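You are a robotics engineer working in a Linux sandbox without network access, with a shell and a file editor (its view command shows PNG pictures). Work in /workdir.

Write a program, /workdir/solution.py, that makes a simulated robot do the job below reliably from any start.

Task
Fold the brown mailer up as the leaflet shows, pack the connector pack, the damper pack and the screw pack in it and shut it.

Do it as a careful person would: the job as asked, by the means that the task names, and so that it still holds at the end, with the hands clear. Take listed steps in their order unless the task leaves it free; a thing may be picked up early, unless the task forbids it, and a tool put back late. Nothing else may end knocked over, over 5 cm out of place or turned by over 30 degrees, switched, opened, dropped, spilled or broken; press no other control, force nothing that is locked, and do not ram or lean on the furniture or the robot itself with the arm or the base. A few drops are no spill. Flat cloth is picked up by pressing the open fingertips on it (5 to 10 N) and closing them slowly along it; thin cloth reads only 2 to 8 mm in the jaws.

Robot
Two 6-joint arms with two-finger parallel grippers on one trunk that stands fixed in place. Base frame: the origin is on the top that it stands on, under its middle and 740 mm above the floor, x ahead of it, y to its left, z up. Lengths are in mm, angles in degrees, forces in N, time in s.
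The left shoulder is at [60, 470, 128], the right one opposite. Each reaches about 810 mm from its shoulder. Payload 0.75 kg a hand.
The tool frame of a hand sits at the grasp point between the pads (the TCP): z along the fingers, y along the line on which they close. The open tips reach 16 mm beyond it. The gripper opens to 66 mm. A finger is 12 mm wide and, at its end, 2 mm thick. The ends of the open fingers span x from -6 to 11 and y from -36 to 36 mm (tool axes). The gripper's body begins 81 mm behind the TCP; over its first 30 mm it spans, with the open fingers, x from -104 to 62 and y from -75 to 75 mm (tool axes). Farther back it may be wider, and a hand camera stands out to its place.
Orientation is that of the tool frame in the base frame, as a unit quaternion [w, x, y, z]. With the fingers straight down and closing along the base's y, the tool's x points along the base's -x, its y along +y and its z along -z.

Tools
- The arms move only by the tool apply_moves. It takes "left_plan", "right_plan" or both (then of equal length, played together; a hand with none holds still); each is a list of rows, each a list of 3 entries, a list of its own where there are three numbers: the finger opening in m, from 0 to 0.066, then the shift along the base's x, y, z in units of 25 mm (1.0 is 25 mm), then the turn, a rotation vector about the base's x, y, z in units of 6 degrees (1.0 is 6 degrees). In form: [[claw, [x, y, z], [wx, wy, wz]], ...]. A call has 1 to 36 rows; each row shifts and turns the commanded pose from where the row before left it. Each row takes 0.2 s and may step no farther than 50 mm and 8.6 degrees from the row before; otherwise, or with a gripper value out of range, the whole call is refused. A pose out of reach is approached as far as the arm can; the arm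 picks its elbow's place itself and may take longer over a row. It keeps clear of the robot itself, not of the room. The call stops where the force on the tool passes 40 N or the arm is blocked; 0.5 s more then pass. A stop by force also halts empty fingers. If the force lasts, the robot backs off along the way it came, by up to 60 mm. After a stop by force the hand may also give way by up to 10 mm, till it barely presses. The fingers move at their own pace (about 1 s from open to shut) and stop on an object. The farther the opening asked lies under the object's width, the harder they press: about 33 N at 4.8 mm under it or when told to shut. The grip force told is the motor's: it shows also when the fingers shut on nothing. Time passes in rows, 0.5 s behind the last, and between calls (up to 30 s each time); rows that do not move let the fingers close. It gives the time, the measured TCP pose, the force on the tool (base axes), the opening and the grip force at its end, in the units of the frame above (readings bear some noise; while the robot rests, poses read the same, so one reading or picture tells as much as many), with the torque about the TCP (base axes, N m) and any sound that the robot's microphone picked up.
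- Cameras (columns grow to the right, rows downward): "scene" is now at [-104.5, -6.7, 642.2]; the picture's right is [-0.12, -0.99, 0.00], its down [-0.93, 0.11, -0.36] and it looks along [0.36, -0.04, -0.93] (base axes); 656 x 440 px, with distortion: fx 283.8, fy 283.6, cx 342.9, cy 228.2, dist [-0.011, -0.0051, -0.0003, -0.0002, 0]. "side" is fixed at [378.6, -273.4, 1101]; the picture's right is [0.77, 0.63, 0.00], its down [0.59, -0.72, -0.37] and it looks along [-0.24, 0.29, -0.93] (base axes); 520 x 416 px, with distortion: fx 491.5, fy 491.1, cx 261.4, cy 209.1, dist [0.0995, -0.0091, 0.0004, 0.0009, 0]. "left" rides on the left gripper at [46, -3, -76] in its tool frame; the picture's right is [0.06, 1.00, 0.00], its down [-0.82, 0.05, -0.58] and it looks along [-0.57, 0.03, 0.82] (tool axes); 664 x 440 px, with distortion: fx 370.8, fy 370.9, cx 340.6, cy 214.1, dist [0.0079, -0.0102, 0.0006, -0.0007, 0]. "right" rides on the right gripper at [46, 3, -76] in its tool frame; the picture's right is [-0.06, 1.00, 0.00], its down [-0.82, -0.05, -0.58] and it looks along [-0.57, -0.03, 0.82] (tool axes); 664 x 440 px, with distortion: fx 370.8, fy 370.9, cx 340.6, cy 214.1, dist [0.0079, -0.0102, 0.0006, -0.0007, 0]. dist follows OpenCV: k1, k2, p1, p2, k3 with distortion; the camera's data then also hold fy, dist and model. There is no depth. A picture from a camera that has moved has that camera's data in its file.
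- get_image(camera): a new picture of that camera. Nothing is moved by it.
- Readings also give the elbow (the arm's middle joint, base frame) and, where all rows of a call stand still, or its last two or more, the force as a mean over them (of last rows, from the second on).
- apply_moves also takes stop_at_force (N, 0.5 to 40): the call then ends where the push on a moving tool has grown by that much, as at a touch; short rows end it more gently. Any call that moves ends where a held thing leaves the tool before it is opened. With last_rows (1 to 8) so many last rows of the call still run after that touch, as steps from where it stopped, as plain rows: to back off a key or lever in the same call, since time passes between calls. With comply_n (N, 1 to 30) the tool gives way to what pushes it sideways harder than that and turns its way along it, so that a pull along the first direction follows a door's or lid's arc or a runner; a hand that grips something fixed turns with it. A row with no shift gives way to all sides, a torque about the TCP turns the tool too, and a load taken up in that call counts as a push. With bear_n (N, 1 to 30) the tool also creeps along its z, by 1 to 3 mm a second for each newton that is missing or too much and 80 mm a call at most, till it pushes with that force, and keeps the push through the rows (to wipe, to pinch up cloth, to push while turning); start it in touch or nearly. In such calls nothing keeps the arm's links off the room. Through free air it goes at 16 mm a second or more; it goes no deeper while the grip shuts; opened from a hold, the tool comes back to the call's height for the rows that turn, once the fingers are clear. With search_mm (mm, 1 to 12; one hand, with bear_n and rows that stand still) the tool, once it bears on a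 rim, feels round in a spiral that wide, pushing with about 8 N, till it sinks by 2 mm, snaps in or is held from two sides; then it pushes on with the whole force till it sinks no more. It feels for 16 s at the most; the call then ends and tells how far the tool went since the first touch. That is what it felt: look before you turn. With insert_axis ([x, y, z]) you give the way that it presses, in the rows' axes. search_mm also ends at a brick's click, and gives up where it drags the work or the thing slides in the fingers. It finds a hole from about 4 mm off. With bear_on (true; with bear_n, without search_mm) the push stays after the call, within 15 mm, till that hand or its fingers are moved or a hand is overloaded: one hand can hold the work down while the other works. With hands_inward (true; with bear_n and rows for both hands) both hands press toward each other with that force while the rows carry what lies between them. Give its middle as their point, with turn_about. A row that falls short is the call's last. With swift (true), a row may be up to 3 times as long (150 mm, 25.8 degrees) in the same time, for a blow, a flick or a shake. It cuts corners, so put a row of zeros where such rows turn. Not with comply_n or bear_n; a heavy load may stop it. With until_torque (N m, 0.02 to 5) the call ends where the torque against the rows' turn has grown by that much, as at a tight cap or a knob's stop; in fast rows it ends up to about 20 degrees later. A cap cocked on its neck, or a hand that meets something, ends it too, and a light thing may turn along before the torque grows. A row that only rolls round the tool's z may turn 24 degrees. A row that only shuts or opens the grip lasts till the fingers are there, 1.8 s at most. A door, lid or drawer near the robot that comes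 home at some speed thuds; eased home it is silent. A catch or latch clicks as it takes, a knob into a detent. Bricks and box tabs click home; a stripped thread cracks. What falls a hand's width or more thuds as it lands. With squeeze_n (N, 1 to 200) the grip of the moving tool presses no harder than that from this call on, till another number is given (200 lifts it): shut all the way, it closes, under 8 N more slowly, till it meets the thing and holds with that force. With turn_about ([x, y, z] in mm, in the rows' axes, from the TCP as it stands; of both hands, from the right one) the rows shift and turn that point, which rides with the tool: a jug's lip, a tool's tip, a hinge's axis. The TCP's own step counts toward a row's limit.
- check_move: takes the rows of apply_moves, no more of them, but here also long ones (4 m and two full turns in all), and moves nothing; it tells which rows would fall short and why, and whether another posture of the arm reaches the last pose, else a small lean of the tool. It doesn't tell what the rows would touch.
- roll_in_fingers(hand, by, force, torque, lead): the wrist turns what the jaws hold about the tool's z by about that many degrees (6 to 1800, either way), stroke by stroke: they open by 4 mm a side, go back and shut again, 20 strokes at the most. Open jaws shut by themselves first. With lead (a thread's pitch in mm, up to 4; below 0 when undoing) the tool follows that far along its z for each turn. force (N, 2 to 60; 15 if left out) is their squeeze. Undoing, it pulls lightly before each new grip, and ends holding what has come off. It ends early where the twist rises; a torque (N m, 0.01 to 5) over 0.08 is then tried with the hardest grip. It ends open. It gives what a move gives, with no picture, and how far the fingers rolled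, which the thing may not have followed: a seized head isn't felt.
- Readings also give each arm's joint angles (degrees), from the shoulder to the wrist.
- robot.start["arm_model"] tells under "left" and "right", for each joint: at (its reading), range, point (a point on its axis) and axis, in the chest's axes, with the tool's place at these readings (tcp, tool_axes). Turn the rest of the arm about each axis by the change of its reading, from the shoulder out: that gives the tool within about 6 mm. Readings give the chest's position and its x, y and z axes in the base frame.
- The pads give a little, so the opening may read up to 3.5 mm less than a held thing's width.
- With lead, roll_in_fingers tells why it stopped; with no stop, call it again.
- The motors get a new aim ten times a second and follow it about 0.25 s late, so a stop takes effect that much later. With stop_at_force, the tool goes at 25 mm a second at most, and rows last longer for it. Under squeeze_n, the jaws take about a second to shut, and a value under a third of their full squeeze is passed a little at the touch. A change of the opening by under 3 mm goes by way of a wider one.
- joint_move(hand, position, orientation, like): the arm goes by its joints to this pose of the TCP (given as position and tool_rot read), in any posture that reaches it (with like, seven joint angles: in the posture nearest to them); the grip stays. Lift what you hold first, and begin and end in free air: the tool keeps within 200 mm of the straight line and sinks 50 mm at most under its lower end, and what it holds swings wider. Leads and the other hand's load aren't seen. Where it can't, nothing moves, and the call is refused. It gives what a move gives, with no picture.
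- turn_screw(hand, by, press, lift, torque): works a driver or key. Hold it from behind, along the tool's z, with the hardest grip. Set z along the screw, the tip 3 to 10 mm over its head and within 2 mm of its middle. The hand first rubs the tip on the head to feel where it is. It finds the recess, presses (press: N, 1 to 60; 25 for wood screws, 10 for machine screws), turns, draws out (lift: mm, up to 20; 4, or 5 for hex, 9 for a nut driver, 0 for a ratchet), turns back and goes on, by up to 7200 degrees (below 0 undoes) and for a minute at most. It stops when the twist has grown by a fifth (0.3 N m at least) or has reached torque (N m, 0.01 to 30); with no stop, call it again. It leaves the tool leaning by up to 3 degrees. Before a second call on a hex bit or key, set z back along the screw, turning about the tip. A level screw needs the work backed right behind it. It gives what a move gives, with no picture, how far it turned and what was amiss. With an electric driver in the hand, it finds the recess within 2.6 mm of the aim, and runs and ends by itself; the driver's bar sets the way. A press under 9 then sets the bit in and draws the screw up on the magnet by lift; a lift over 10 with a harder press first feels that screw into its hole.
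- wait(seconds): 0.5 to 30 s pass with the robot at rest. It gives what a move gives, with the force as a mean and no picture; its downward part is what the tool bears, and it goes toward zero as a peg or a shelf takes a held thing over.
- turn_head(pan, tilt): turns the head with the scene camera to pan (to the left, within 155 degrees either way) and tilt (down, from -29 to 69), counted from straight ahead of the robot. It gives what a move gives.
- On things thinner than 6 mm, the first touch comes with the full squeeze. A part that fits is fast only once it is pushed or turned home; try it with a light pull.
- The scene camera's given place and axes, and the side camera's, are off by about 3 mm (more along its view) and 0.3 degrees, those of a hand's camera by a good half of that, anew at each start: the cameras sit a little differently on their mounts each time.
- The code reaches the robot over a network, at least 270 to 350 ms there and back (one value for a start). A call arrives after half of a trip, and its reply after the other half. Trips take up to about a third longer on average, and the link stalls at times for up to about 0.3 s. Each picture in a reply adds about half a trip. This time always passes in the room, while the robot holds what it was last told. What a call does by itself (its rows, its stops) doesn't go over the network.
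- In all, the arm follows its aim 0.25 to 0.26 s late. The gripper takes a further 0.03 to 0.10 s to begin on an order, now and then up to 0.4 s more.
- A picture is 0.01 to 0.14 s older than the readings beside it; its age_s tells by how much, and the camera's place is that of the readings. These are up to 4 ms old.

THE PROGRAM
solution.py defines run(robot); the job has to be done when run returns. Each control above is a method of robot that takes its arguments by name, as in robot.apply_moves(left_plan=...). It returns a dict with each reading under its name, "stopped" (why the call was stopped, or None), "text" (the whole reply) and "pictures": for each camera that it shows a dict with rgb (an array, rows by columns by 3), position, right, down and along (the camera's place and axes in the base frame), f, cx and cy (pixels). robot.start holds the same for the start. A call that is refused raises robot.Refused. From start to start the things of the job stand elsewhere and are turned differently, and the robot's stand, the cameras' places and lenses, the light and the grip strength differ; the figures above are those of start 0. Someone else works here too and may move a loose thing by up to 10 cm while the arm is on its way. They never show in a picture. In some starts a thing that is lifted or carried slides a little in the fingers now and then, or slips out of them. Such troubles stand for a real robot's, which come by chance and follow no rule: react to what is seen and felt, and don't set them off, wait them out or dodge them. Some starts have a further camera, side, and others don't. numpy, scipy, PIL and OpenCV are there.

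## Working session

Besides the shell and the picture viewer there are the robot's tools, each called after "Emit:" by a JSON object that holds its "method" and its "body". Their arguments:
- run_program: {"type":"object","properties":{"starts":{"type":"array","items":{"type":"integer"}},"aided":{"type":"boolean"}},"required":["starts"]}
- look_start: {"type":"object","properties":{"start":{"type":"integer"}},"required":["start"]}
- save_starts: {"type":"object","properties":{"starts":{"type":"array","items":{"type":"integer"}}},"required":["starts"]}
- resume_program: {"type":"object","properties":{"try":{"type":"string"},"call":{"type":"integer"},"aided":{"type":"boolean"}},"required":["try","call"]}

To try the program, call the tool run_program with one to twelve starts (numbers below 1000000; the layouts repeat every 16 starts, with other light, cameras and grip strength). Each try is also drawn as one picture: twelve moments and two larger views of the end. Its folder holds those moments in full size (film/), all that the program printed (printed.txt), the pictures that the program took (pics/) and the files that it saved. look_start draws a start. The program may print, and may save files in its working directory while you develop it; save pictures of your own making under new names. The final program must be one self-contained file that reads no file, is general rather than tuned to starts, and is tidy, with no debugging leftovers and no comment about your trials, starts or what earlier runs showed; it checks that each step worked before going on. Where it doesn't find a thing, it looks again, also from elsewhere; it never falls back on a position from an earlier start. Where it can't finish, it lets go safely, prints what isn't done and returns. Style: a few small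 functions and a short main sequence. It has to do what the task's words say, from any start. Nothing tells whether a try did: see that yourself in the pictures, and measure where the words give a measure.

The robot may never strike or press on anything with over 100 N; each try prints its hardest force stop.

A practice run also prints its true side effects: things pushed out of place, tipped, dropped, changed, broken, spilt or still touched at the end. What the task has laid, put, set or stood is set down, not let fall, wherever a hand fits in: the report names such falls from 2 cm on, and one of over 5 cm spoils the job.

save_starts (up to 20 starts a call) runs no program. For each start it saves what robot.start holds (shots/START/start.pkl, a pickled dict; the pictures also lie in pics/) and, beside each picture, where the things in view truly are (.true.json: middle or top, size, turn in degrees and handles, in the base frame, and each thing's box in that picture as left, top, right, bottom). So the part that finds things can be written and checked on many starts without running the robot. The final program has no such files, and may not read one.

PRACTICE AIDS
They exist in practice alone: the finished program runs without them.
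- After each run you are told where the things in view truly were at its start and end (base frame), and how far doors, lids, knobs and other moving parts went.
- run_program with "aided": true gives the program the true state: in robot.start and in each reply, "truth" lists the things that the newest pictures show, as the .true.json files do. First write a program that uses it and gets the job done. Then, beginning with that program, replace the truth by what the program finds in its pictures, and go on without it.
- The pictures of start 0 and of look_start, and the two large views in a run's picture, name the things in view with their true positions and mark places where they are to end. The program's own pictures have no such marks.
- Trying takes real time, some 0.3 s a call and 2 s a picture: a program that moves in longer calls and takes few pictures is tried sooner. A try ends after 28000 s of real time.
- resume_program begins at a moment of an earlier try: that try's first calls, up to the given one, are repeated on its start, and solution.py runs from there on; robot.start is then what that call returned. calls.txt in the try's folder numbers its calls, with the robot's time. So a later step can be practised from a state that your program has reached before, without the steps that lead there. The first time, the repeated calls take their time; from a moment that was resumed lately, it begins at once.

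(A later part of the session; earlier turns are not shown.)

```bash
cd /workdir/dev; cat steps.py
```

```text
TABLE = flat(0, 0, 0)
SLOTS = {'connector': (-51, -8), 'damper': (6, -8), 'screw': (54, 8)}  # each pack's y in the mailer, and the hand's lean there


def front(box, angle): return box.hinged((59.2, 0, 1.5), (0, -1, 0), angle)
def rear(box, angle): return box.hinged((-59.2, 0, 1.5), (0, 1, 0), angle)
def lid_at(box, angle): return box.carry(Frame(vec(-59.2, 0, 64.3), euler('y', angle)))
def glide(box, goal): return [flat(*p) for p in np.linspace([*box.at[:2], box.yaw], [*goal.at[:2], goal.yaw], 5)[1:]]
def aside(h): return TABLE.hand((300, 260, 170), -75, 65, -30, 66, h)
def wall_grip(box, h, angle, gap=0): return front(box, angle).hand((90, 58, 1.5), 204, 0, -90, gap, h)


def survey(arms, eyes):
    """Finds the blank and the table's edge, and learns from the blank how far joints and cameras are off."""
    arms.move({h: aside(h) for h in NAME}, rest=1)
    over = flat(*eyes.locate([]).at[:2], 0)
    views = [eyes.look(h) for h in (None, L, R)]
    for pose in (((40, 120, 160), -90, 25, -130), ((-30, 100, 110), -90, 55, -90), ((-30, 90, 130), -90, 90, -90),
                 ((0, 150, 120), -90, 90, 0), ((120, 100, 100), -135, 70, 0)):
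        arms.move({h: over.hand(*pose, 66, h) for h in NAME}, rest=1)
        views += [eyes.look(h) for h in NAME]
    eyes.calibrate(views)
    note_fit(eyes, views, (), {})  # DBG
    expect(eyes.score(views) > .55 * len(views), 'the pictures of the blank do not agree')
    eyes.edge = table_edge(views[0])
    log(eyes.edge, arms.offsets)  # DBG
    arms.move({h: aside(h) for h in NAME})


def tow_to_edge(arms, eyes):
    """Slides the blank under a fingertip until its front wall overhangs the table."""
    for _ in range(5):
        box = eyes.locate(NAME)
        way = (eyes.edge + 4, -190) - box.world((59, -30, 0))[:2]
        if abs(way[0]) < 12 and abs(way[1]) < 45:
            return box
        pin = TABLE.hand(box.world((20, 0, 3)), 70, 80)
        arms.move({R: [pin.shifted(z=70), pin.shifted(z=20)]})
        arms.move({R: pin.shifted(z=-3)}, step=6)
        stroke = way * (1.05 + 14 / np.linalg.norm(way))
        parts = int(np.linalg.norm(stroke) / 45) + 1
        for _ in range(parts):
            arms.press(R, 8)
            arms.move({R: arms.goal[R].shifted(*stroke / parts)}, step=8)
        here = Frame(arms.pose(R).at, pin.rot)
        arms.move({R: [here, here.shifted(z=30), aside(R)]})
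        eyes.box = box.shifted(*way)
    raise Trouble('the blank does not follow the finger')


def raise_front_wall(arms, eyes):
    box, goal = tow_to_edge(arms, eyes), flat(295, -200, -15)
    grip = TABLE.hand((92, -75, 1.5), 135, 0, 90)
    shut, pin = front(box, 35).carry(grip), TABLE.hand(box.world((0, 10, 3)), -70, 48)
    def near(x, z): return shut.shifted(*box.rot.apply((x, 0, z))).opened(66)
    arms.move({R: [near(10, 50), near(32, 25)], L: [pin.shifted(z=70), pin.shifted(z=20)]})
    arms.move({R: near(32, -10), L: pin.shifted(z=-6)}, step=8)
    arms.press(L, 10)
    arms.move({R: [near(-10, -10), shut]}, step=15)
    arms.pinch(R)
    arms.move({R: [front(b, a).carry(grip) for b, a in zip([box] + glide(box, goal), (60, 70, 80, 90, 102))],
               L: [pin.shifted(z=50), aside(L)]})
    arms.move({R: [front(goal, a).carry(grip) for a in (80, 60)]})
    free = arms.goal[R].opened(26)
    arms.move({R: [free, free.back(40).shifted(z=50), aside(R)]})
    eyes.box = goal
    eyes.confirm(NAME, 'front', 50)


def take_front_wall(arms, eyes, h):
    def grip(angle, gap=0): return wall_grip(eyes.box, h, angle, gap)
    ready = grip(min(eyes.mailer['front'], 88), 40)
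    arms.move({h: [grip(88, 40).back(130), ready.back(55)]})
    arms.move({h: [ready.opened(24), ready.opened(0), ready.opened(0), grip(88)]}, step=20)
    arms.pinch(h)
    eyes.mailer['front'] = 88


def carry(arms, eyes, h, *goals, both=False):
    """The hand that grips the mailer slides it through the goals; with both, the other hand goes along."""
    arms.unload(h)
    way = [eyes.box] + [b for start, goal in zip((eyes.box, *goals), goals) for b in glide(start, goal)]
    arms.move({k: [b.carry(way[0].relative(arms.goal[k])) for b in way] for k in (NAME if both else [h])})
    eyes.box = way[-1]


def park(arms, eyes, h, *goals):
    carry(arms, eyes, h, *goals)
    arms.press(h, 10)


def let_go(arms, h):
    free = Frame(arms.pose(h).at, arms.goal[h].rot)
    arms.move({h: [free, free.opened(24), free.opened(24).back(70), aside(h)]})


def raise_back_wall(arms, eyes):
    """With the lid over the table's edge, one hand pins the base while the other lifts the lid and creases the wall."""
    def push(angle, r, y=10, swing=0, off=2):
        pitch = np.interp(angle, [0, 30, 70, 110, 165], [30, 15, 15, 22, 38])
        return box.hand(rear(TABLE, angle).world((-59.2 - r, y, -off)), -swing, pitch)
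    eyes.locate(NAME, 'front', 'back')
    take_front_wall(arms, eyes, R)
    carry(arms, eyes, R, flat(295, -210, -60), flat(eyes.edge - 46, -150, -90))
    arms.move({R: [wall_grip(eyes.box, R, a) for a in (105, 120, 138, 138, 120, 100, 78)]})
    free = arms.goal[R].opened(24)
    arms.move({R: [free, free.back(70), eyes.box.hand((90, 0, 150), 180, 60, 90)]})
    box = eyes.confirm([L], 'front', 67)
    hold, steep, under = box.hand((18, 10, 4), 180, 60, 90), box.hand((5, 10, 20), 180, 72, 90), push(0, 222, 66, 20, 20)
    arms.move({R: [steep.shifted(z=80), steep, hold.shifted(z=15)], L: [under.shifted(y=25, z=110), under.shifted(y=25), under]})
    arms.move({R: hold.shifted(z=-8)}, step=10)
    arms.press(R, 18)
    arms.move({L: [push(*p) for p in ((8, 220, 66, 20), (20, 215, 60, 20), (35, 205, 50, 20), (50, 190, 40, 15),
                                      (65, 170, 25, 10), (75, 120, 10, 10), (75, 50, 10, 10))]}, step=25)
    arms.move({L: [push(a, 50) for a in (120, 135, 145, 152)]}, step=6, rest=2)
    arms.move({L: [push(a, 52, off=6) for a in (150, 125, 100, 75)]}, step=20)
    arms.move({R: [hold.shifted(z=5), hold.back(20).shifted(z=20), hold.back(70).shifted(z=30), hold.back(140), aside(R)],
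               L: [push(70, 70, off=70), push(70, 70, 150, 20, 100), aside(L)]})
    eyes.mailer['lid'] = -14
    eyes.confirm(NAME, 'back', 65)


def fold_ear(arms, eyes, h, end):
    """Sweeps an ear in with the shut fingers; end is 1 at the front wall and -1 at the back wall."""
    def push(angle, off=7):
        inward, y = 42 * sin(angle) - off * cos(angle), 95 + 42 * cos(angle) + off * sin(angle) / 3
        p = end * (59.2 + 12 * cos(wall) - inward * sin(wall)), y, max(24, 12 + inward * cos(wall))
        return box.hand(p, -90 + end * np.interp(angle, [-20, 45, 120, 160], [-25, 0, 0, 12]), 38, -90, side=h)
    park(arms, eyes, -h, flat(240, -70 - 45 * h * (end < 0), -25 * h))
    box = eyes.locate([h], 'back', 'lid')
    wall = eyes.mailer['front' if end > 0 else 'back']
    ready = push(-20, 22)
    arms.move({h: [ready.back(20).shifted(z=60), ready.back(20), ready]})
    arms.move({h: [push(a) for a in np.linspace(-10, 120 + wall / 2, 10)]}, step=10)
    arms.move({h: [push(a) for a in (140, 115, 90)] + [push(90).back(100)]}, step=20)
    arms.move({h: box.hand((15 - 20 * end, 175, 120), -100, 82, -40 * end, 66, h)}, rest=1)
    eyes.confirm([h], ('front ear' if end > 0 else 'back ear', h), 75, 'back')
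    arms.move({h: aside(h)})


def over_side(box, h, y, z, pitch, gap=0):
    """A pose beside the side wall, with the upper fingertip at (y, z)."""
    p = np.interp(y, [110, 200], [10, 25]), y + gap / 2 * sin(pitch), z - gap / 2 * cos(pitch)
    return box.hand(p, -90, pitch, -90, gap, h)


def raise_side(arms, eyes, h):
    """Brings the side flap over the table's edge and lifts it from below; one that is rolled over is shorter."""
    park(arms, eyes, -h, flat(eyes.edge - 58, -60, -25 * h))
    box, r = eyes.locate([h], 'back', 'lid'), 55 if eyes.mailer['inner', h] > 50 else 105
    arms.move({h: [over_side(box, h, *p) for p in ((265, 110, 30), (265, 40, 15), (255, -25, 10), (205, -25, 10), (203, -2, 10))]})
    arms.move({h: [over_side(box, h, 98.2 + r * cos(a), 1.5 + r * sin(a), 10.5 + a / 4) for a in (13, 28, 43, 58, 73, 88, 94)]}, step=15)
    eyes.mailer['outer', h] = 45


def square_at_pole(arms, eyes):
    """Stands the back wall against the foot of the camera's pole, and eases off until the side has just room to roll in."""
    outward, held, prop = flat(0, 0, -40), arms.pose(R).relative(eyes.box), eyes.box.relative(arms.goal[L])
    carry(arms, eyes, R, *[outward.carry(flat(x, y, 0)) for x, y in ((245, -55), (185, 35), (120, -5), (104, -10))], both=True)
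    arms.press(R, 15, outward.world((-1, 0, .2)))
    stop, lead = Frame(arms.pose(R).at, arms.goal[R].rot), 8
    for _ in range(6):
        eased = stop.shifted(*outward.world((lead, 0, 1)))
        arms.move({R: eased, L: eased.carry(held).carry(prop.shifted(y=4))})
        arms.press(R, 12)
        short = 6.5 - outward.local(arms.pose(R).at - stop.at)[0]
        log('  short %.1f' % short)  # DBG
        if abs(short) < 1.2:
            break
        lead += short
    eyes.box = arms.pose(R).carry(held)
    eyes.pole_stop = outward.local(eyes.box.at)[0]
    log('  box', eyes.mailer['place'])  # DBG


def roll_side(arms, eyes, h):
    """Rolls the inner wall over the ears, between the open fingers."""
    way = ((104, 90, 35, 58), (80, 87, 40, 58), (68, 76, 48, 58), (59, 66, 52, 56), (54, 52, 67, 53), (54, 34, 82, 49),
           (63, 16, 90, 40), (71, 12, 90, 32))
    arms.move({h: [over_side(eyes.box, h, *p) for p in way]}, step=8, loose=True)
    eyes.mailer['inner', h] = 100


def lock_side(arms, eyes, h):
    """Clamps the inner wall lightly to the outer one, strokes it down until its tabs click, and presses its top level."""
    def clamp(z, gap, y=98): arms.move({h: eyes.box.hand((10, y, z), -90, 93, -90, gap, h)}, rest=2, loose=True)
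    for z, gap in ((20, 22), (32, 16), (26, 8)):
        clamp(z, gap)
    for z, gap in ((14, 8), (9, 7), (4, 6), (0, 5), (-5, 4), (-10, 4)):
        if not arms.clicks and arms.force(h)[2] < 24:
            clamp(z, gap, 106 - z / 3)
    arms.unload(h)
    clamp(15, 26)
    clamp(90, 26)
    above, top = over_side(eyes.box, h, 90, 100, 30), over_side(eyes.box, h, 78, 59, 30)
    arms.move({h: [above, top.shifted(z=16)]})
    arms.move({h: top}, step=8)
    arms.press(h, 18)
    arms.move({h: [above, aside(h)]})
    expect(arms.clicks, 'the tabs did not click home')


def fold_side(arms, eyes, h):
    eyes.locate(NAME, 'front', 'back', ('outer', h), ('inner', h))
    take_front_wall(arms, eyes, -h)
    if eyes.mailer['outer', h] + eyes.mailer['inner', h] < 30:
        fold_ear(arms, eyes, h, 1)
        fold_ear(arms, eyes, h, -1)
    if not arms.clicks:
        raise_side(arms, eyes, h)
        if h == L:
            square_at_pole(arms, eyes)
        roll_side(arms, eyes, h)
        lock_side(arms, eyes, h)
    eyes.mailer.update({(name, h): 90 for name in ('front ear', 'back ear', 'outer', 'top', 'inner')}, back=88, lid=-12)
    park(arms, eyes, -h, flat(240, -20, 10) if h == L else flat(210, -20, 35))
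    let_go(arms, -h)
    arms.settle()
    arms.clicks = 0


def pack_grip(name, place, spare): return place.hand((0, 0, PACKS[name][2] - 12), 180, 66, 180, PACKS[name][1] + spare)
def holds(arms, name): return abs(arms.pose(L).gap - PACKS[name][1]) < 5


def look_in(arms, eyes, name):
    """Where the pack lies in the mailer, or None."""
    y = SLOTS[name][0]
    above = eyes.box.hand((10, y / 2, 95), 180, 55, 180, 66)
    arms.move({L: above}, step=20, rest=1)
    place = find_pack(eyes.look(L), name, *eyes.box.world((0, y, 0))[:2], 90)
    arms.move({L: [above.back(50), aside(L)]})
    return place


def spot(eyes, name):
    for pan in PANS:
        if place := find_pack(eyes.look(pan=pan), name, 140, 200, 300):
            return place
    raise Trouble('the pack is not to be seen')


def approach(arms, eyes, name):
    """Comes down over the pack until two looks from the hand agree on where it lies."""
    place = None
    for _ in range(8):
        if not place:
            arms.move({L: aside(L)})
            place, height = spot(eyes, name), 105
        arms.move({L: pack_grip(name, place, 0).shifted(z=height).opened(66)}, rest=1)
        guess, place = place, find_pack(eyes.look(L), name, *place.at[:2], 90)
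        if place and height < 100 and np.linalg.norm(place.at - guess.at) < 5:
            return place
        height = 85
    raise Trouble('the pack is not found from near')


def pick_pack(arms, eyes, name):
    """Feels on both sides of the pack for what it lies on, grips it near its top and tells where it lay."""
    place = approach(arms, eyes, name)
    grip = pack_grip(name, place, 12)
    arms.move({L: [grip.shifted(z=28), grip.shifted(z=19 - grip.at[2])]}, step=10, stop_at_force=12)
    arms.press(L, 9)
    place.at[2] = arms.pose(L).at[2] - 2
    log('  floor', place.at)  # DBG
    arms.move({L: pack_grip(name, place, 12)})
    arms.move({L: arms.goal[L].opened(0)}, rest=2)
    expect(holds(arms, name), 'the fingers missed the pack')
    return place


def lay(arms, name, place, *way):
    """Carries the pack that way, sets it down at the place and lets go."""
    down = pack_grip(name, place, 5)
    arms.move({L: [p.opened(0) for p in (arms.goal[L].shifted(z=80), *way, down.shifted(z=70))]})
    note_held(arms, name)  # DBG
    for z in (18, 8, 0):
        if arms.force(L)[2] < 12:
            arms.move({L: down.shifted(z=z).opened(0)}, step=10)
    arms.move({L: arms.goal[L].opened(down.gap)}, rest=2)
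    arms.move({L: down.shifted(z=60)}, step=20)


def pack(arms, eyes, name):
    source = pick_pack(arms, eyes, name)
    box, (y, lean) = eyes.locate([R]), SLOTS[name]
    slot = box.carry(Frame(vec(-3, y, 5), euler('x', lean)))
    try:
        lay(arms, name, slot, *[pack_grip(name, slot, 0).shifted(*p) for p in box.rot.apply([(60, 100 - y, 100), (20, 0, 95)])])
    except Trouble:
        if holds(arms, name):
            lay(arms, name, source)
        raise
    place = look_in(arms, eyes, name)
    expect(place and np.linalg.norm((place.at - slot.at)[:2]) < 25, 'the pack does not lie where it was put')


def watch(arms):
    """Turns both hands' cameras on the mailer where it stands at the pole."""
    arms.move({h: TABLE.hand((195, 215, 230), -113, 58, 0, 66, h) for h in NAME}, rest=1)


def bend_tuck(arms, eyes):
    def grip(angle, gap=0):
        return lid_at(eyes.box, eyes.mailer['lid']).hinged((0, 0, 113), (0, 1, 0), angle).hand((0, 60, 143), -90, 30, 0, gap, R)
    eyes.locate(NAME)
    take_front_wall(arms, eyes, L)
    park(arms, eyes, L, flat(265, -10, 25))
    eyes.locate([R], 'tuck')
    ready = grip(eyes.mailer['tuck'], 60)
    arms.move({R: [ready.back(110), ready.back(40)]})
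    arms.move({R: ready}, step=15)
    arms.pinch(R)
    arms.move({R: [grip(a) for a in (20, 40, 60, 80, 100, 122)]})
    arms.move({R: [grip(a) for a in (100, 80, 60)]})
    arms.move({R: [grip(60, 40), grip(60, 40).back(110), aside(R)]})
    park(arms, eyes, L, flat(180, -16, 0), flat(122, -16, 0))
    let_go(arms, L)
    watch(arms)
    eyes.confirm(NAME, 'tuck', 57, 'lid')


def fold_wings(arms, eyes):
    """Folds both wings in, tips the lid until they enter the box, and backs the box against the pole's foot."""
    def grip(h, lid, wing, gap=0):
        return lid_at(eyes.box, lid).hinged((0, 87 * h, 0), (0, 0, -h), wing).hand((0, 117, 58), -90, 46, 0, gap, h)
    lean = eyes.mailer['lid']
    ready = {h: grip(h, lean, 0, 50) for h in NAME}
    arms.move({h: [ready[h].shifted(90, 35 * h, 48), ready[h].shifted(-10, 5 * h, 48)] for h in NAME})
    arms.move({h: [ready[h], ready[h].opened(5)] for h in NAME}, step=15, rest=2)
    arms.move({h: [grip(h, lean, a, 5 * (a < 50)) for a in (5, 10, 15, 20, 30, 45, 50, 70, 92)] for h in NAME}, loose=True)
    arms.pinch(L, R)
    arms.move({h: [grip(h, a, 92) for a in (0, 10, 20, 30, 38)] for h in NAME}, step=10)
    eyes.box = flat(eyes.pole_stop - 5, -14, 0)
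    arms.move({h: grip(h, 38, 92) for h in NAME}, step=10)


def leave_wing(arms, h):
    free = arms.goal[h].opened(18)
    arms.move({h: free}, rest=2)
    arms.move({h: [free.back(58), aside(h).opened(0), aside(h)]})


def tuck_in(arms, eyes):
    """One finger brings the lid down while the other holds the tuck flap in until it is behind the front wall."""
    def astride(lid, pitch, gap, z):
        return lid_at(eyes.box, lid).hand((-2 + gap / 2 * sin(pitch), 15, z + gap / 2 * cos(pitch)), 0, pitch, 90, gap)
    leave_wing(arms, L)
    ready = astride(38, 36, 58, 88)
    arms.move({L: [ready.back(70).shifted(y=100, z=30), ready.back(70)]})
    arms.move({L: ready}, step=10)
    leave_wing(arms, R)
    arms.move({L: [astride(42, 51, 47, 86), astride(48, 66, 36, 79)]}, step=8, loose=True)
    snap(arms, 'tuck')  # DBG
    arms.move({L: [astride(a, 66, 36, 79) for a in (56, 62, 69)]}, step=5, loose=True)
    snap(arms, 'tuck')  # DBG
    expect(arms.pose(L).at[2] - arms.goal[L].at[2] < 12, 'the tuck flap met the front wall')
    for pose in ((73, 32, 46, 86), (82, 20, 55, 88), (92, 10, 60, 88)):
        arms.move({L: astride(*pose)}, step=8, loose=True)
    arms.press(L, 9)
    arms.move({L: [arms.goal[L].shifted(z=50), aside(L)]}, step=20)
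    eyes.mailer.update(dict.fromkeys(PANELS, 90))


def shut_lid(arms, eyes):
    def measure(*creases):
        watch(arms)
        eyes.locate(NAME, *creases)
        return min(eyes.mailer[c] for c in creases)
    if measure('lid') < 20:
        fold_wings(arms, eyes)
        tuck_in(arms, eyes)
    expect(measure('lid', 'tuck', ('wing', L), ('wing', R)) > 70, 'the lid is not shut')


def withdraw(arms):
    """Lets go and draws both hands clear."""
    for h in NAME:
        free = arms.pose(h).opened(min(arms.pose(h).gap + 18, 66))
        out = free.back(58)
        for pose in (free, out, out.shifted(z=max(0, 150 - out.at[2])), aside(h)):
            with suppress(Trouble):
                arms.move({h: pose}, step=20, rest=1, loose=True)
    arms.settle()


def attempt(step, arms, eyes, *args):
    for _ in range(3):
        try:
            step(arms, eyes, *args)
            return True
        except (Trouble, arms.robot.Refused) as problem:
            print(f'{step.__name__}: {problem}')
            log('RETRY', problem)  # DBG
            withdraw(arms)
    return False


JOB = [('find the blank', survey), ('raise the front wall', raise_front_wall), ('raise the back wall', raise_back_wall),
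       *[(f'fold the {NAME[h]} side', fold_side, h) for h in NAME], *[(f'put the {name} pack in', pack, name) for name in PACKS],
       ('bend the tuck flap', bend_tuck), ('shut the lid', shut_lid)]


def run(robot):
    arms = Arms(robot)
    eyes = Eyes(arms)
    for i, (_, step, *args) in enumerate(JOB):
        if not attempt(step, arms, eyes, *args):
            print('Not done:', ', '.join(what for what, *_ in JOB[i:]))
            return
    print('The mailer is folded, packed and shut.')
```

```bash
cd /workdir; ls runs | tail -12; ls runs/072_start71 runs/072_start71/film; cat dev/dbg.py; cat dev/real.py; cat dev/sum.sh
```

```text
070_start64
071_start64
072_start53
072_start61
072_start65
072_start67
072_start69
072_start71
072_start72
072_start73
072_start74
072_start75
runs/072_start71:
calls.txt
film
film.png
hist.pkl
log.txt
pics
pk01.pkl
pk02.pkl
pk03.pkl
pk04.pkl
pk05.pkl
pk06.pkl
pk07.pkl
pk08.pkl
pk09.pkl
pk10.pkl
pk11.pkl
printed.txt
see00.pkl
see01.pkl
see02.pkl
see03.pkl
see04.pkl
see05.pkl
see06.pkl
see07.pkl
see08.pkl
see09.pkl
see10.pkl
see11.pkl
see12.pkl
see13.pkl
see14.pkl
see15.pkl
see16.pkl
see17.pkl
see18.pkl
see19.pkl
see20.pkl
see21.pkl
see22.pkl
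solution.py
st1.pkl
st2.pkl
st3.pkl
st4.pkl
st5.pkl
st6.pkl

runs/072_start71/film:
00_0s.png
01_32s.png
02_67s.png
03_94s.png
04_131s.png
05_182s.png
06_253s.png
07_320s.png
08_367s.png
09_414s.png
10_454s.png
11_493s.png
import pickle
np.set_printoptions(precision=1, suppress=True, linewidth=200)
_log = open('log.txt', 'w')
def log(*a): print(*a, file=_log, flush=True)
TT = {}
def tr(r):
    for t in r.get('truth', []):
        n = t['name'].replace('brown mailer ', '').replace('left', 'R').replace('right', 'L')
        TT[''.join(w[0] for w in n.split()) if ' ' in n else n] = t
def true_box(): m = TT['bm']; return flat(m['centre'][0], m['centre'][1], (m['yaw'] - 90 + 115) % 180 - 115)
_shown = {}
def state(full=False):
    if 'bm' not in TT: return ''
    m = TT['bm']; now = {n: round(t['now']) for n, t in sorted(TT.items()) if 'now' in t}; now['box'] = '%.0f,%.0f,%.0f/%.0f/%.0f' % (*m['centre'], true_box().yaw, m['tilt'])
    new = {n: v for n, v in now.items() if (v != _shown.get(n) or full if n == 'box' else abs(v - (0 if full else _shown.get(n, 0))) > 1)}
    _shown.update(new); return ' '.join('%s=%s' % x for x in new.items()) + ('' if full else tabs())
def tabs(last={}):
    out = ''
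    for c in 'LR':
        a = np.cumsum([TT.get(c + k, {}).get('now', 0) for k in ('ow', 'wt', 'iw')]); p = ' tab%s(%.1f %.1f)' % (c, 98.2 + cos(a) @ (63.2, 6.8, 63), 1.5 + sin(a) @ (63.2, 6.8, 63))
        if a[2] > 235 and last.get(c) != p: out += p; last[c] = p
    return out
HIST = []
def note_joints(h, q, seen={}):
    HIST.append(('row', h, q))
    if (h == L and q[1] * abs(sin(q[0])) < -27 or q[4] < 14 or q[4] > 123 or abs(q[3]) > 165 or abs(q[5]) > 165 or q[1] > 67 or q[2] > 168 or q[2] < 30): _low[h] = q
_low = {}
def note(s, hands):
    tr(s.now); HIST.extend(('end', h, joints(h, s.reading(h)), s.force(h)) for h in hands)
    if _low: log('   !! joints', _low); _low.clear()
    extra = [l for l in s.now['text'].split('\n') if not l.startswith(('clock', 'left_', 'right_', 'chest', 'head', 'left joints', 'right joints'))]
    if extra: log('   !!', ' | '.join(extra)[:300])
    if FRESH and not hasattr(s.robot, 'snap'): tr(s.robot.get_image(camera=FRESH))
    B = true_box() if 'bm' in TT else flat(0, 0, 0); f = lambda v: '(%d %d %d)' % tuple(np.round(v))
    log('%.0f' % s.now['clock'], *['%s%s e%s r%.0f F%s g%.0f' % (NAME[h][0], f(B.local(s.pose(h).at)), f(B.rot.inv().apply(s.pose(h).at - s.goal[h].at)), np.degrees((s.pose(h).rot * s.goal[h].rot.inv()).magnitude()), f(B.rot.inv().apply(s.force(h))), s.pose(h).gap) for h in hands], '|', state())
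def snap(arms, label='', **kw):
    if hasattr(arms.robot, 'snap'): arms.robot.snap(label, **kw)
    elif SNAP: tr(arms.robot.get_image(camera=SNAP)); log('  #', label, state())
SNAP = 'side'; FRESH = None
def draw(eyes, view, scale=1, crop=None):
    im = cv2.resize(view.rgb[..., ::-1].astype('uint8'), None, fx=scale, fy=scale, interpolation=cv2.INTER_AREA if scale < 1 else cv2.INTER_CUBIC)
    for n, f in folded(eyes.box, eyes.mailer).items():
        cv2.polylines(im, [np.int32(((view.pixels(f.world([(*p, 1.5) for p in PANELS[n][3]])) + .5) * scale - .5) * 8)], True, (0, 255, 0), 1, cv2.LINE_AA, 3)
    if crop:
        c = view.pixels(eyes.box.world((-20, 0, 40))) * scale; im = cv2.getRectSubPix(im, crop, tuple(map(float, c)))
    return im
SHORT = {'fw': 'front', 'bw': 'back', 'lid': 'lid', 'tf': 'tuck'}
for _h, _c in ((L, 'L'), (R, 'R')): SHORT.update({_c + k: (v, _h) for k, v in dict(fe='front ear', be='back ear', ow='outer', wt='top', iw='inner', lw='wing').items()})
def true_angles(): return {SHORT[n]: t['now'] for n, t in TT.items() if n in SHORT}
class Counted:
    def __init__(s, robot, n): s._r, s.n, s.start, s.Refused = robot, n, robot.start, robot.Refused
    def __getattr__(s, k):
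        if k.startswith('_') or k == 'snap': raise AttributeError(k)
        def call(**kw): s.n += 1; r = getattr(s._r, k)(**kw); tr(r); return r
        return call
def run_steps(robot, a, b, saved):
    import base64, traceback, copy
    if saved:
        A, E, n, T = pickle.loads(base64.b64decode(saved)); TT.update(T); arms = Arms.__new__(Arms); arms.__dict__ = {'clicks': 0, **unpack(A)}; arms.robot = Counted(robot, n); eyes = Eyes(arms); eyes.__dict__.update(unpack(E)); eyes.mailer = {**dict.fromkeys(PANELS, 0.), **eyes.mailer}
    else: arms = Arms(Counted(robot, 0)); eyes = Eyes(arms); tr(robot.start)
    try:
        for i in range(a, min(b + 1, len(JOB))):
            log('==', i, JOB[i][0], 'call', arms.robot.n, state(True))
            if not attempt(JOB[i][1], arms, eyes, *JOB[i][2:]): raise Trouble('gave up')
            A = {k: v for k, v in arms.__dict__.items() if k != 'robot'}; A['now'] = {k: v for k, v in arms.now.items() if k not in ('pictures', 'truth')}
            pickle.dump((pack_up(A), pack_up({k: v for k, v in eyes.__dict__.items() if k not in ('arms', 'views')}), arms.robot.n, TT), open('st%d.pkl' % (i + 1), 'wb'))
    except Trouble as e: log('TROUBLE', e); snap(arms)
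    except Exception: log(traceback.format_exc()[-900:])
    pickle.dump(HIST, open('hist.pkl', 'wb')); log('== end call', arms.robot.n, state(True))
def pack_up(o): return {k: pack_up(v) for k, v in o.items()} if isinstance(o, dict) else ('F', o.at, o.rot.as_quat(), o.gap) if isinstance(o, Frame) else o
def unpack(o): return {k: unpack(v) for k, v in o.items()} if isinstance(o, dict) else Frame(o[1], Rot.from_quat(o[2]), o[3]) if isinstance(o, tuple) and len(o) == 4 and isinstance(o[0], str) else o
_seen = []
def note_fit(eyes, views, creases, before):
    T = true_angles(); B = true_box() if 'bm' in TT else eyes.box; back = {v: k for k, v in SHORT.items()}
    log('  see %d' % len(_seen), eyes.mailer['place'], 'err', eyes.mailer['place'] - (*B.at[:2], B.yaw), *['%s %.0f(%.0f)' % (back[c], eyes.mailer[c], T.get(c, np.nan)) for c in creases], 'q', *['%.2f' % v.agreement(folded(eyes.box, eyes.mailer)) for v in views])
    pickle.dump(dict(views=[(v.picture, v.hand, pack_up(v.reading)) for v in views], offsets=eyes.arms.offsets, mounts=eyes.mounts, before=before, after=dict(eyes.mailer), creases=creases, true=dict(T, place=vec(*B.at[:2], B.yaw)), hands={h: pack_up(eyes.arms.pose(h)) for h in NAME}, TT=TT), open('see%02d.pkl' % len(_seen), 'wb')); _seen.append(0)
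    if CHEAT:
        for c in creases:
            if abs(eyes.mailer[c] - T[c]) > 10: eyes.mailer[c] = T[c]; log('   !! cheat', back[c])
CHEAT = False
def note_pack(view, name, found, x, y, n=[0]):
    t = TT.get(name[0] + 'p', dict(centre=[0, 0, 0], yaw=0, tilt=0)); n[0] += 1
    pickle.dump(dict(picture=view.picture, camera=pack_up(view.camera), name=name, true=t), open('pk%02d.pkl' % n[0], 'wb'))
    b = min(found, default=None)
    log('  pack', n[0], name, NAME.get(view.hand, 'scene'), 'true %.0f,%.0f,%.0f/%.0f/%.0f' % (*t['centre'], t['yaw'], t['tilt']), b and 'fit %.1f err %.0f %.0f %.0f' % (b[0], b[1] + x - t['centre'][0], b[2] + y - t['centre'][1], (b[3] - t['yaw'] + 90) % 180 - 90))
def note_held(arms, name):
    tr(arms.robot.get_image(camera='left')); t = TT.get(name[0] + 'p')
    if t: log('  held', arms.pose(L).local(vec(*t['centre'])), t['tilt'])
"""real.py first last [run folder with st<first>.pkl] [K=V ...]"""
import sys, base64, pickle, glob
a, b = int(sys.argv[1]), int(sys.argv[2]); rest = sys.argv[3:]; saved = ''
if a:
    d = sorted(glob.glob('/workdir/runs/%s*' % rest.pop(0)))[0]; raw = open('%s/st%d.pkl' % (d, a), 'rb').read(); saved = base64.b64encode(raw).decode(); print('resume', d.split('/')[-1], 'call', pickle.loads(raw)[2])
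src = ''.join(open('/workdir/dev/%s.py' % n).read() for n in ('lib', 'dbg', 'vis', 'steps'))
open('/workdir/solution.py', 'w').write(src + '\n' + '\n'.join(rest) + '\ndef run(robot): run_steps(robot, %d, %d, %r)\n' % (a, b, saved))
#!/bin/bash
# sum.sh run: the state at the end and all that was amiss
for d in /workdir/runs/$1_*; do echo "-- ${d##*/}"; grep -E '^==|!!|TROUBLE|Error|RETRY' $d/log.txt | sed -E 's/^== ([0-9]+) .*/[\1]/; s/ *!! *//; s/; the commanded pose.*//; s/ \| stops so far[^|]*//; s/^stops so far[^|]*\|? ?//' | cut -c1-${2:-170} | tr '\n' ' '; echo; done
```

```bash
cd /workdir; awk '/\[5\]|== 5|step 5/{f=1} f' runs/072_start71/log.txt | cut -c1-330 | tail -70
```

```text
386 l(116 297 18) e(1 1 -1) r0 F(0 0 1) g66 | 
387 l(116 297 15) e(1 0 -1) r1 F(-1 0 5) g66 | 
388 l(116 297 15) e(1 0 1) r1 F(-1 1 12) g66 | 
  floor [132.3 286.2  12.9]
389 l(114 297 32) e(-1 0 -1) r0 F(0 0 -2) g66 | 
392 l(114 296 33) e(-1 0 1) r0 F(0 0 0) g50 | 
  see 21 [211.8 -20.9  35.3] err [3.8 2.1 0.3] q 0.95 0.62
399 l(0 -49 96) e(-2 0 1) r0 F(-1 0 0) g50 | 
  held [3.5 1.6 7.5] 8
402 l(0 -49 45) e(-1 0 2) r0 F(0 -1 0) g50 | 
403 l(0 -49 34) e(-2 -1 1) r0 F(0 0 0) g50 | 
404 l(0 -49 28) e(-1 0 3) r0 F(0 1 4) g50 | 
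406 l(1 -49 27) e(-1 0 2) r0 F(0 0 1) g57 | 
408 l(0 -46 79) e(-2 2 -5) r0 F(1 0 -2) g57 | 
409 l(16 -25 98) e(1 1 3) r0 F(-1 0 0) g66 | 
  pack 4 connector left true 230,-66,19/-144/0 fit 6.9 err 4 1 -0
414 l(238 178 171) e(0 -1 1) r0 F(1 -2 0) g66 | 
== 6 put the damper pack in call 227 Lbe=90 Lfe=90 Liw=86 Low=90 Lwt=93 Rbe=90 Rfe=90 Riw=86 Row=90 Rwt=93 bw=89 fw=86 lid=-14 box=208,-23,2/35/0
415 l(238 179 171) e(1 0 1) r0 F(1 -3 1) g66 | 
  pack 5 damper scene true 209,284,23/91/0 fit 2.8 err 4 -2 1
418 l(179 248 123) e(0 1 -1) r0 F(0 0 1) g66 | 
  pack 6 damper left true 209,284,23/91/0 fit 6.8 err 4 -3 -1
420 l(178 247 102) e(0 0 -2) r0 F(0 -1 0) g66 | 
  pack 7 damper left true 209,284,23/91/0 fit 5.8 err 4 -2 -1
424 l(178 247 19) e(0 0 0) r1 F(0 -1 2) g40 | 
426 l(178 247 16) e(0 0 -1) r0 F(0 -1 4) g40 | 
426 l(179 247 16) e(0 0 1) r1 F(-1 1 11) g39 | 
  floor [212.5 282.   13.5]
428 l(178 246 22) e(0 -1 -1) r0 F(-1 0 -1) g40 | 
430 l(178 245 24) e(-1 -2 0) r0 F(0 -1 0) g27 | 
  see 22 [211.8 -21.   35.3] err [3.8 2.  0.3] q 0.95 0.62
   !! stopped in row 18 (left hand): the held thing left the tool; the commanded pose is now the measured one
436 l(91 138 111) e(90 131 27) r33 F(0 -1 -1) g0 | 
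RETRY stopped in row 18 (left hand): the held thing left the tool; the commanded pose is now the measured one
437 l(92 138 111) e(0 0 0) r1 F(0 1 0) g18 | 
439 l(108 138 167) e(0 2 0) r1 F(0 -1 -2) g18 | 
440 l(108 138 167) e(0 2 0) r1 F(0 -1 -1) g18 | 
443 l(238 180 169) e(0 1 -1) r1 F(1 -2 1) g66 | 
444 r(-62 -246 170) e(0 0 0) r0 F(-1 0 0) g66 | 
446 r(-82 -263 222) e(0 -1 -1) r0 F(0 0 0) g66 | 
447 r(-82 -263 222) e(0 -1 -1) r0 F(0 1 -2) g66 | 
449 r(-61 -247 168) e(0 0 -2) r0 F(1 0 1) g66 | 
452 l(237 181 169) e(-1 2 -1) r0 F(1 0 -1) g66 | 
  pack 8 damper scene true 193,167,14/166/90 None
  pack 9 damper scene true 193,167,14/166/90 None
  pack 10 damper scene true 193,167,14/166/90 None
RETRY the pack is not to be seen
458 l(237 180 170) e(0 0 0) r0 F(1 -1 0) g66 | 
460 l(245 205 222) e(-1 1 1) r0 F(0 0 -2) g66 | 
461 l(245 204 223) e(-1 0 1) r0 F(0 0 -2) g66 | 
463 l(239 180 170) e(1 0 0) r0 F(0 0 2) g66 | 
464 r(-61 -246 167) e(1 0 0) r0 F(0 -1 2) g66 | 
466 r(-81 -261 219) e(-1 1 -1) r0 F(0 1 -2) g66 | 
467 r(-81 -261 219) e(-1 0 -1) r0 F(0 0 -2) g66 | 
469 r(-61 -247 170) e(-1 0 0) r0 F(0 0 1) g66 | 
472 l(238 180 168) e(0 1 -2) r0 F(0 1 1) g66 | 
  pack 11 damper scene true 193,167,14/166/90 fit 13.9 err -199 -138 2
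   !! left hand out of reach, approached as far as the arm can: row 10 (row 10: the arm would meet the robot's body; short by 29.0 mm and 5.0 degrees)
477 l(-56 174 129) e(28 -5 5) r5 F(2 2 0) g66 | lid=-16 box=184,-28,2/48/0
RETRY a pose is out of reach
478 l(-56 174 129) e(0 0 0) r0 F(1 3 -1) g66 | 
480 l(-44 155 177) e(-2 -1 -5) r0 F(0 1 -3) g66 | 
481 l(-44 155 178) e(-2 -1 -5) r0 F(-1 0 -1) g66 | 
485 l(291 108 167) e(0 1 -3) r1 F(1 -3 1) g66 | 
487 r(-95 -241 165) e(0 0 -3) r0 F(-1 1 -1) g66 | 
488 r(-119 -250 217) e(-2 3 -3) r1 F(0 0 -1) g66 | 
490 r(-119 -250 218) e(-2 3 -2) r1 F(1 0 -2) g66 | 
491 r(-95 -240 165) e(-1 1 -5) r1 F(1 0 1) g66 | 
TROUBLE gave up
== end call 281 Lbe=90 Lfe=90 Liw=86 Llw=-2 Low=90 Lwt=93 Rbe=90 Rfe=90 Riw=86 Row=90 Rwt=93 bw=89 fw=86 lid=-16 box=184,-28,2/48/0
```

View /workdir/runs/072_start71/film.png

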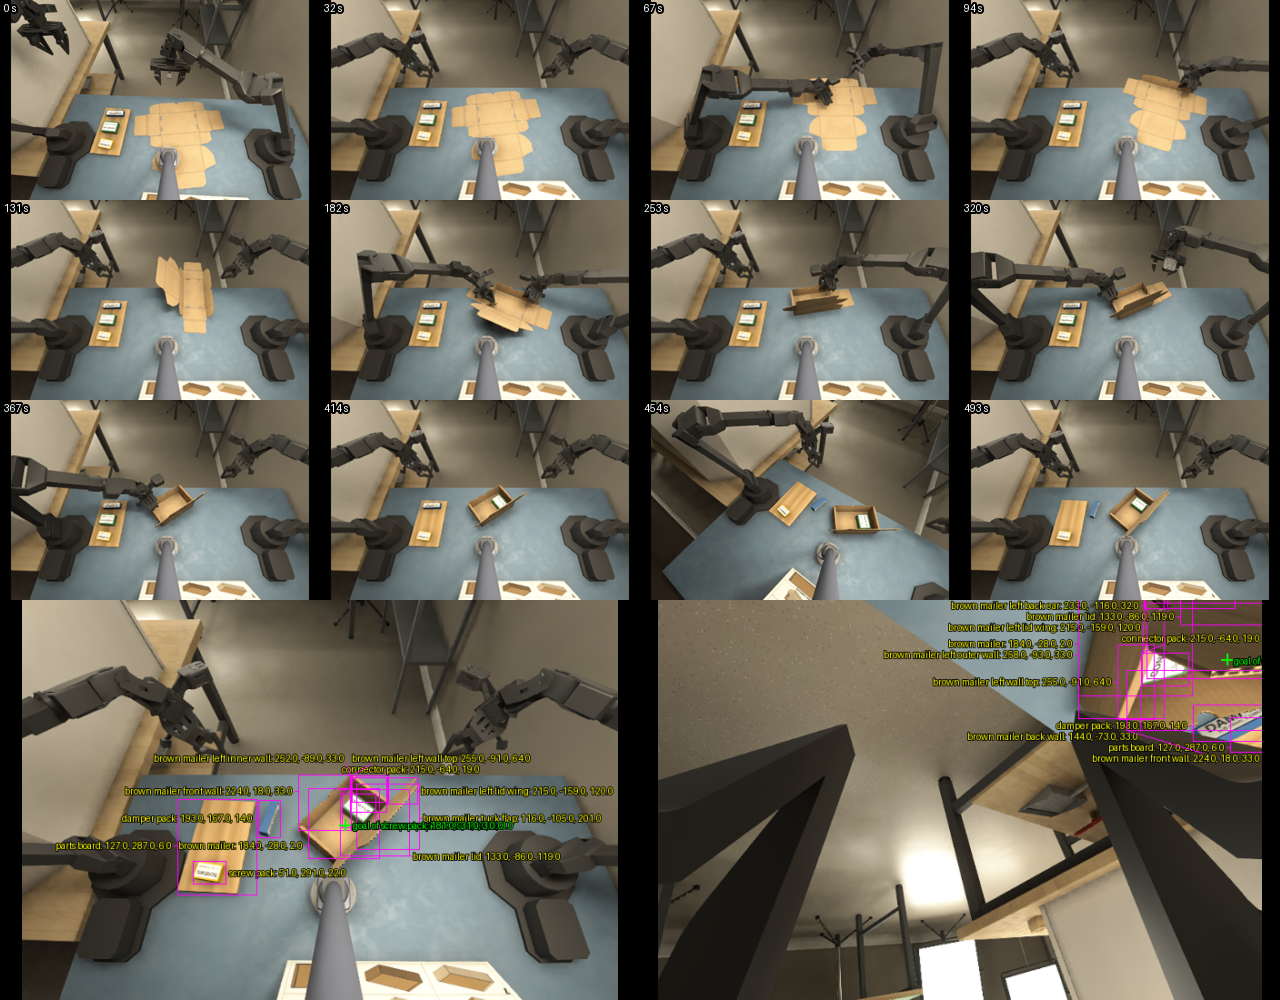

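```bash
cd /workdir; for s in 73; do sed -n '/^== 5/,/^== 8/p' runs/072_start$s/log.txt | grep -v ' r(' | cut -c1-200; done; cat runs/072_start71/printed.txt
```

```text
== 5 put the connector pack in call 209 Lbe=90 Lfe=90 Liw=86 Low=90 Lwt=93 Rbe=90 Rfe=90 Riw=86 Row=90 Rwt=93 bw=88 fw=87 lid=-14 box=212,-19,2/37/0
398 l(238 171 169) e(0 1 -1) r0 F(2 -2 -1) g66 | 
  pack 1 connector scene true 141,306,28/81/0 fit 2.7 err 4 -3 -0
402 l(141 298 134) e(1 1 0) r0 F(0 0 1) g66 | 
  pack 2 connector left true 141,306,28/81/0 fit 3.5 err 3 -2 -0
404 l(141 299 114) e(1 1 0) r1 F(-1 0 1) g66 | 
  pack 3 connector left true 141,306,28/81/0 fit 3.1 err 3 -2 -0
410 l(140 300 18) e(0 1 -1) r0 F(1 -1 1) g66 |  tabL(90.7 1.4)
411 l(140 299 16) e(0 1 0) r0 F(-2 1 5) g66 | 
412 l(140 299 16) e(0 1 2) r0 F(-2 1 12) g66 | 
  floor [144.  303.8  13.6]
413 l(140 299 33) e(0 0 -1) r0 F(0 1 -2) g66 | 
416 l(139 298 34) e(-1 0 1) r0 F(-1 -1 -1) g50 | 
  see 22 [212.2 -21.   35.8] err [ 0.2 -2.  -1.2] q 0.86 0.69
   !! stopped in row 14 (left hand): the held thing left the tool; the commanded pose is now the measured one
420 l(99 200 117) e(104 249 22) r72 F(0 -2 -1) g0 | 
RETRY stopped in row 14 (left hand): the held thing left the tool; the commanded pose is now the measured one
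422 l(99 200 117) e(0 1 0) r0 F(0 -2 0) g18 | 
424 l(105 192 174) e(1 3 0) r1 F(0 -1 -1) g18 | 
425 l(105 192 175) e(1 2 1) r1 F(0 0 -1) g18 | 
428 l(239 174 170) e(0 4 0) r1 F(2 -3 1) g66 | 
437 l(237 173 170) e(-1 3 0) r0 F(1 1 0) g66 | 
  pack 4 connector scene true 159,248,28/114/0 fit 2.4 err 4 -3 0
440 l(119 241 135) e(-1 1 1) r0 F(1 2 -1) g66 | 
  pack 5 connector left true 159,248,28/114/0 fit 2.5 err 3 -2 -0
442 l(120 244 114) e(1 2 0) r0 F(0 -1 1) g66 | 
  pack 6 connector left true 159,248,28/114/0 fit 2.5 err 3 -2 -0
   !! stopped in row 10 (left hand): the force on the tool changed by as much as was asked; the commanded pose now lies on the row's line, as far along as the tool got
448 l(120 242 27) e(0 0 8) r1 F(0 -1 2) g66 | 
RETRY stopped in row 10 (left hand): the force on the tool changed by as much as was asked; the commanded pose now lies on the row's line, as far along as the tool got
449 l(120 243 27) e(0 1 0) r0 F(-1 1 0) g66 | 
451 l(115 223 78) e(1 3 -2) r1 F(0 -1 -2) g66 | 
453 l(115 222 150) e(1 2 0) r1 F(1 0 -2) g66 | 
456 l(239 173 171) e(1 4 1) r1 F(1 -2 1) g66 | 
465 l(239 171 170) e(1 1 0) r0 F(1 -1 2) g66 | 
  pack 7 connector scene true 159,248,28/114/0 fit 2.4 err 4 -3 -0
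468 l(120 241 133) e(0 0 -1) r0 F(0 3 -1) g66 | 
  pack 8 connector left true 159,248,28/114/0 fit 2.6 err 3 -2 0
470 l(120 243 113) e(0 1 -1) r0 F(1 0 1) g66 | 
  pack 9 connector left true 159,248,28/114/0 fit 2.6 err 3 -2 -0
476 l(119 243 20) e(-1 1 1) r0 F(-2 0 3) g66 | 
477 l(119 243 17) e(-1 1 0) r0 F(0 -1 1) g66 | 
478 l(119 243 15) e(0 1 2) r0 F(0 0 11) g66 | 
  floor [161.9 246.3  13.1]
479 l(119 243 32) e(-1 1 -1) r0 F(-1 0 -3) g66 | 
482 l(119 242 33) e(-1 0 0) r0 F(-1 0 -1) g50 | 
  see 23 [212.  -21.   35.8] err [ 0.  -2.  -1.2] q 0.85 0.75
488 l(-6 -49 98) e(0 1 3) r0 F(1 0 2) g50 | 
  held [-3.   0.3  4. ] 8
491 l(-6 -49 45) e(-1 0 3) r0 F(-1 -1 1) g50 | 
492 l(-6 -50 35) e(-1 0 2) r1 F(0 -1 1) g50 | 
493 l(-6 -49 27) e(-1 1 2) r0 F(1 0 3) g50 | 
496 l(-7 -45 27) e(-1 1 2) r1 F(-1 -1 2) g58 | box=216,-21,2/35/0
498 l(-5 -46 79) e(0 0 -5) r0 F(0 -1 -2) g57 | 
500 l(8 -23 92) e(1 0 -3) r0 F(0 -3 0) g66 | 
  pack 10 connector left true 238,-61,19/-143/0 fit 5.4 err -1 1 -0
504 l(229 181 169) e(-1 -1 -1) r0 F(1 -3 0) g66 | 
== 6 put the damper pack in call 273 Lbe=90 Lfe=90 Liw=86 Low=90 Lwt=93 Rbe=90 Rfe=90 Riw=86 Row=90 Rwt=93 bw=88 fw=87 lid=-14 box=216,-21,2/35/0
505 l(230 182 169) e(0 0 -1) r0 F(2 -1 1) g66 | 
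  pack 11 damper scene true 221,298,23/88/0 fit 2.6 err 4 -3 -0
509 l(189 254 125) e(0 0 1) r0 F(-1 0 1) g66 | 
  pack 12 damper left true 221,298,23/88/0 fit 2.0 err 3 -2 -1
511 l(189 255 105) e(0 1 1) r0 F(0 0 2) g66 | 
  pack 13 damper left true 221,298,23/88/0 fit 1.8 err 3 -2 -0
516 l(188 256 19) e(0 2 0) r0 F(-1 0 2) g40 | 
517 l(188 256 16) e(0 1 0) r0 F(1 1 1) g40 | 
518 l(188 255 15) e(0 1 2) r0 F(-2 1 17) g40 | 
  floor [223.9 295.5  13.2]
519 l(187 254 23) e(-1 -1 0) r0 F(0 0 -2) g40 | 
522 l(187 254 24) e(-1 -1 1) r0 F(-1 -1 0) g27 | 
  see 24 [216.4 -22.7  34.3] err [ 0.4 -1.7 -0.7] q 0.88 0.60
529 l(-7 8 85) e(-3 2 0) r0 F(0 1 0) g27 | 
  held [0.6 0.6 0.5] 7
531 l(-6 6 34) e(-3 1 1) r0 F(0 0 1) g27 | 
533 l(-6 7 25) e(-3 1 2) r0 F(0 0 2) g27 | 
534 l(-6 6 16) e(-3 0 1) r0 F(1 1 3) g27 | 
536 l(-7 6 16) e(-3 1 1) r1 F(-1 -2 0) g33 | 
538 l(-6 6 72) e(-2 0 -3) r0 F(-1 -1 -4) g33 | 
540 l(10 0 97) e(0 -1 2) r0 F(0 3 0) g66 | 
  pack 14 damper left true 206,-20,14/-145/0 fit 5.9 err 3 -0 -1
544 l(229 181 170) e(-1 -1 0) r0 F(2 -3 0) g66 | 
== 7 put the screw pack in call 296 Lbe=90 Lfe=90 Liw=86 Low=90 Lwt=93 Rbe=90 Rfe=90 Riw=86 Row=90 Rwt=93 bw=88 fw=87 lid=-14 box=216,-21,2/35/0
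545 l(230 181 170) e(0 -1 0) r0 F(1 -3 1) g66 | 
  pack 15 screw scene true 63,317,22/76/0 fit 3.1 err 5 -3 -0
549 l(72 359 122) e(1 -1 0) r0 F(0 0 2) g66 | 
  pack 16 screw left true 63,317,22/76/0 fit 2.2 err 3 -2 -0
551 l(70 361 103) e(0 0 1) r0 F(1 1 1) g66 | 
  pack 17 screw left true 63,317,22/76/0 fit 2.0 err 3 -2 -0
556 l(69 362 20) e(0 0 1) r1 F(-2 1 12) g51 | 
  floor [ 66.  315.2  18.3]
557 l(70 362 27) e(0 1 0) r0 F(0 0 -2) g52 | 
560 l(69 361 28) e(0 0 2) r0 F(1 -1 -1) g0 | 
RETRY the fingers missed the pack
561 l(69 361 28) e(0 0 0) r0 F(1 1 -2) g18 | 
563 l(51 347 81) e(-1 0 0) r0 F(0 0 -2) g18 | 
565 l(50 347 150) e(-1 1 0) r0 F(0 -1 -2) g18 | 
569 l(229 183 168) e(-1 1 -2) r0 F(-1 -1 1) g66 | 
578 l(229 183 166) e(-1 1 -4) r0 F(0 0 0) g66 | 
  pack 18 screw scene true 114,286,22/78/0 fit 3.5 err 5 -3 -1
582 l(96 307 122) e(2 2 0) r0 F(0 0 1) g66 | 
  pack 19 screw left true 114,286,22/78/0 fit 2.1 err 3 -2 -1
584 l(96 308 102) e(2 2 0) r0 F(0 -1 1) g66 | 
  pack 20 screw left true 114,286,22/78/0 fit 2.0 err 3 -2 -1
589 l(95 307 19) e(1 1 0) r0 F(-1 0 1) g52 | 
590 l(95 308 16) e(1 2 0) r0 F(0 0 2) g52 | 
591 l(95 308 16) e(1 1 3) r0 F(-1 2 17) g52 | 
  floor [117.1 283.9  13.7]
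592 l(95 307 22) e(1 1 0) r0 F(1 1 -2) g52 | 
595 l(94 307 23) e(0 0 1) r0 F(0 -1 0) g39 | 
  see 25 [216.4 -22.7  34.3] err [ 0.4 -1.7 -0.7] q 0.88 0.59
602 l(-3 52 81) e(0 1 -2) r0 F(0 1 0) g39 | 
  held [-0.8  0.7  1.2] 8
605 l(-4 53 32) e(-1 1 1) r0 F(-1 0 0) g39 | 
606 l(-4 53 22) e(-1 1 1) r0 F(1 0 0) g39 | 
607 l(-4 52 16) e(-1 1 3) r0 F(1 1 4) g39 | 
610 l(-6 47 16) e(-1 1 4) r0 F(0 -1 1) g45 | box=215,-15,2/36/0
612 l(-5 46 69) e(0 0 -4) r1 F(1 -1 -2) g45 |  tabR(90.6 1.4)
614 l(9 20 92) e(2 1 -3) r1 F(0 -4 -1) g66 | 
  pack 21 screw left true 183,22,13/-146/0 fit 3.7 err 3 -3 -0
618 l(230 173 168) e(0 1 -2) r0 F(1 -2 1) g66 | 
== 8 bend the tuck flap call 338 Lbe=90 Lfe=90 Liw=86 Low=90 Lwt=93 Rbe=90 Rfe=90 Riw=86 Row=90 Rwt=93 bw=88 fw=87 lid=-14 box=215,-15,2/36/0
pack: stopped in row 18 (left hand): the held thing left the tool; the commanded pose is now the measured one
pack: the pack is not to be seen
pack: a pose is out of reach
```

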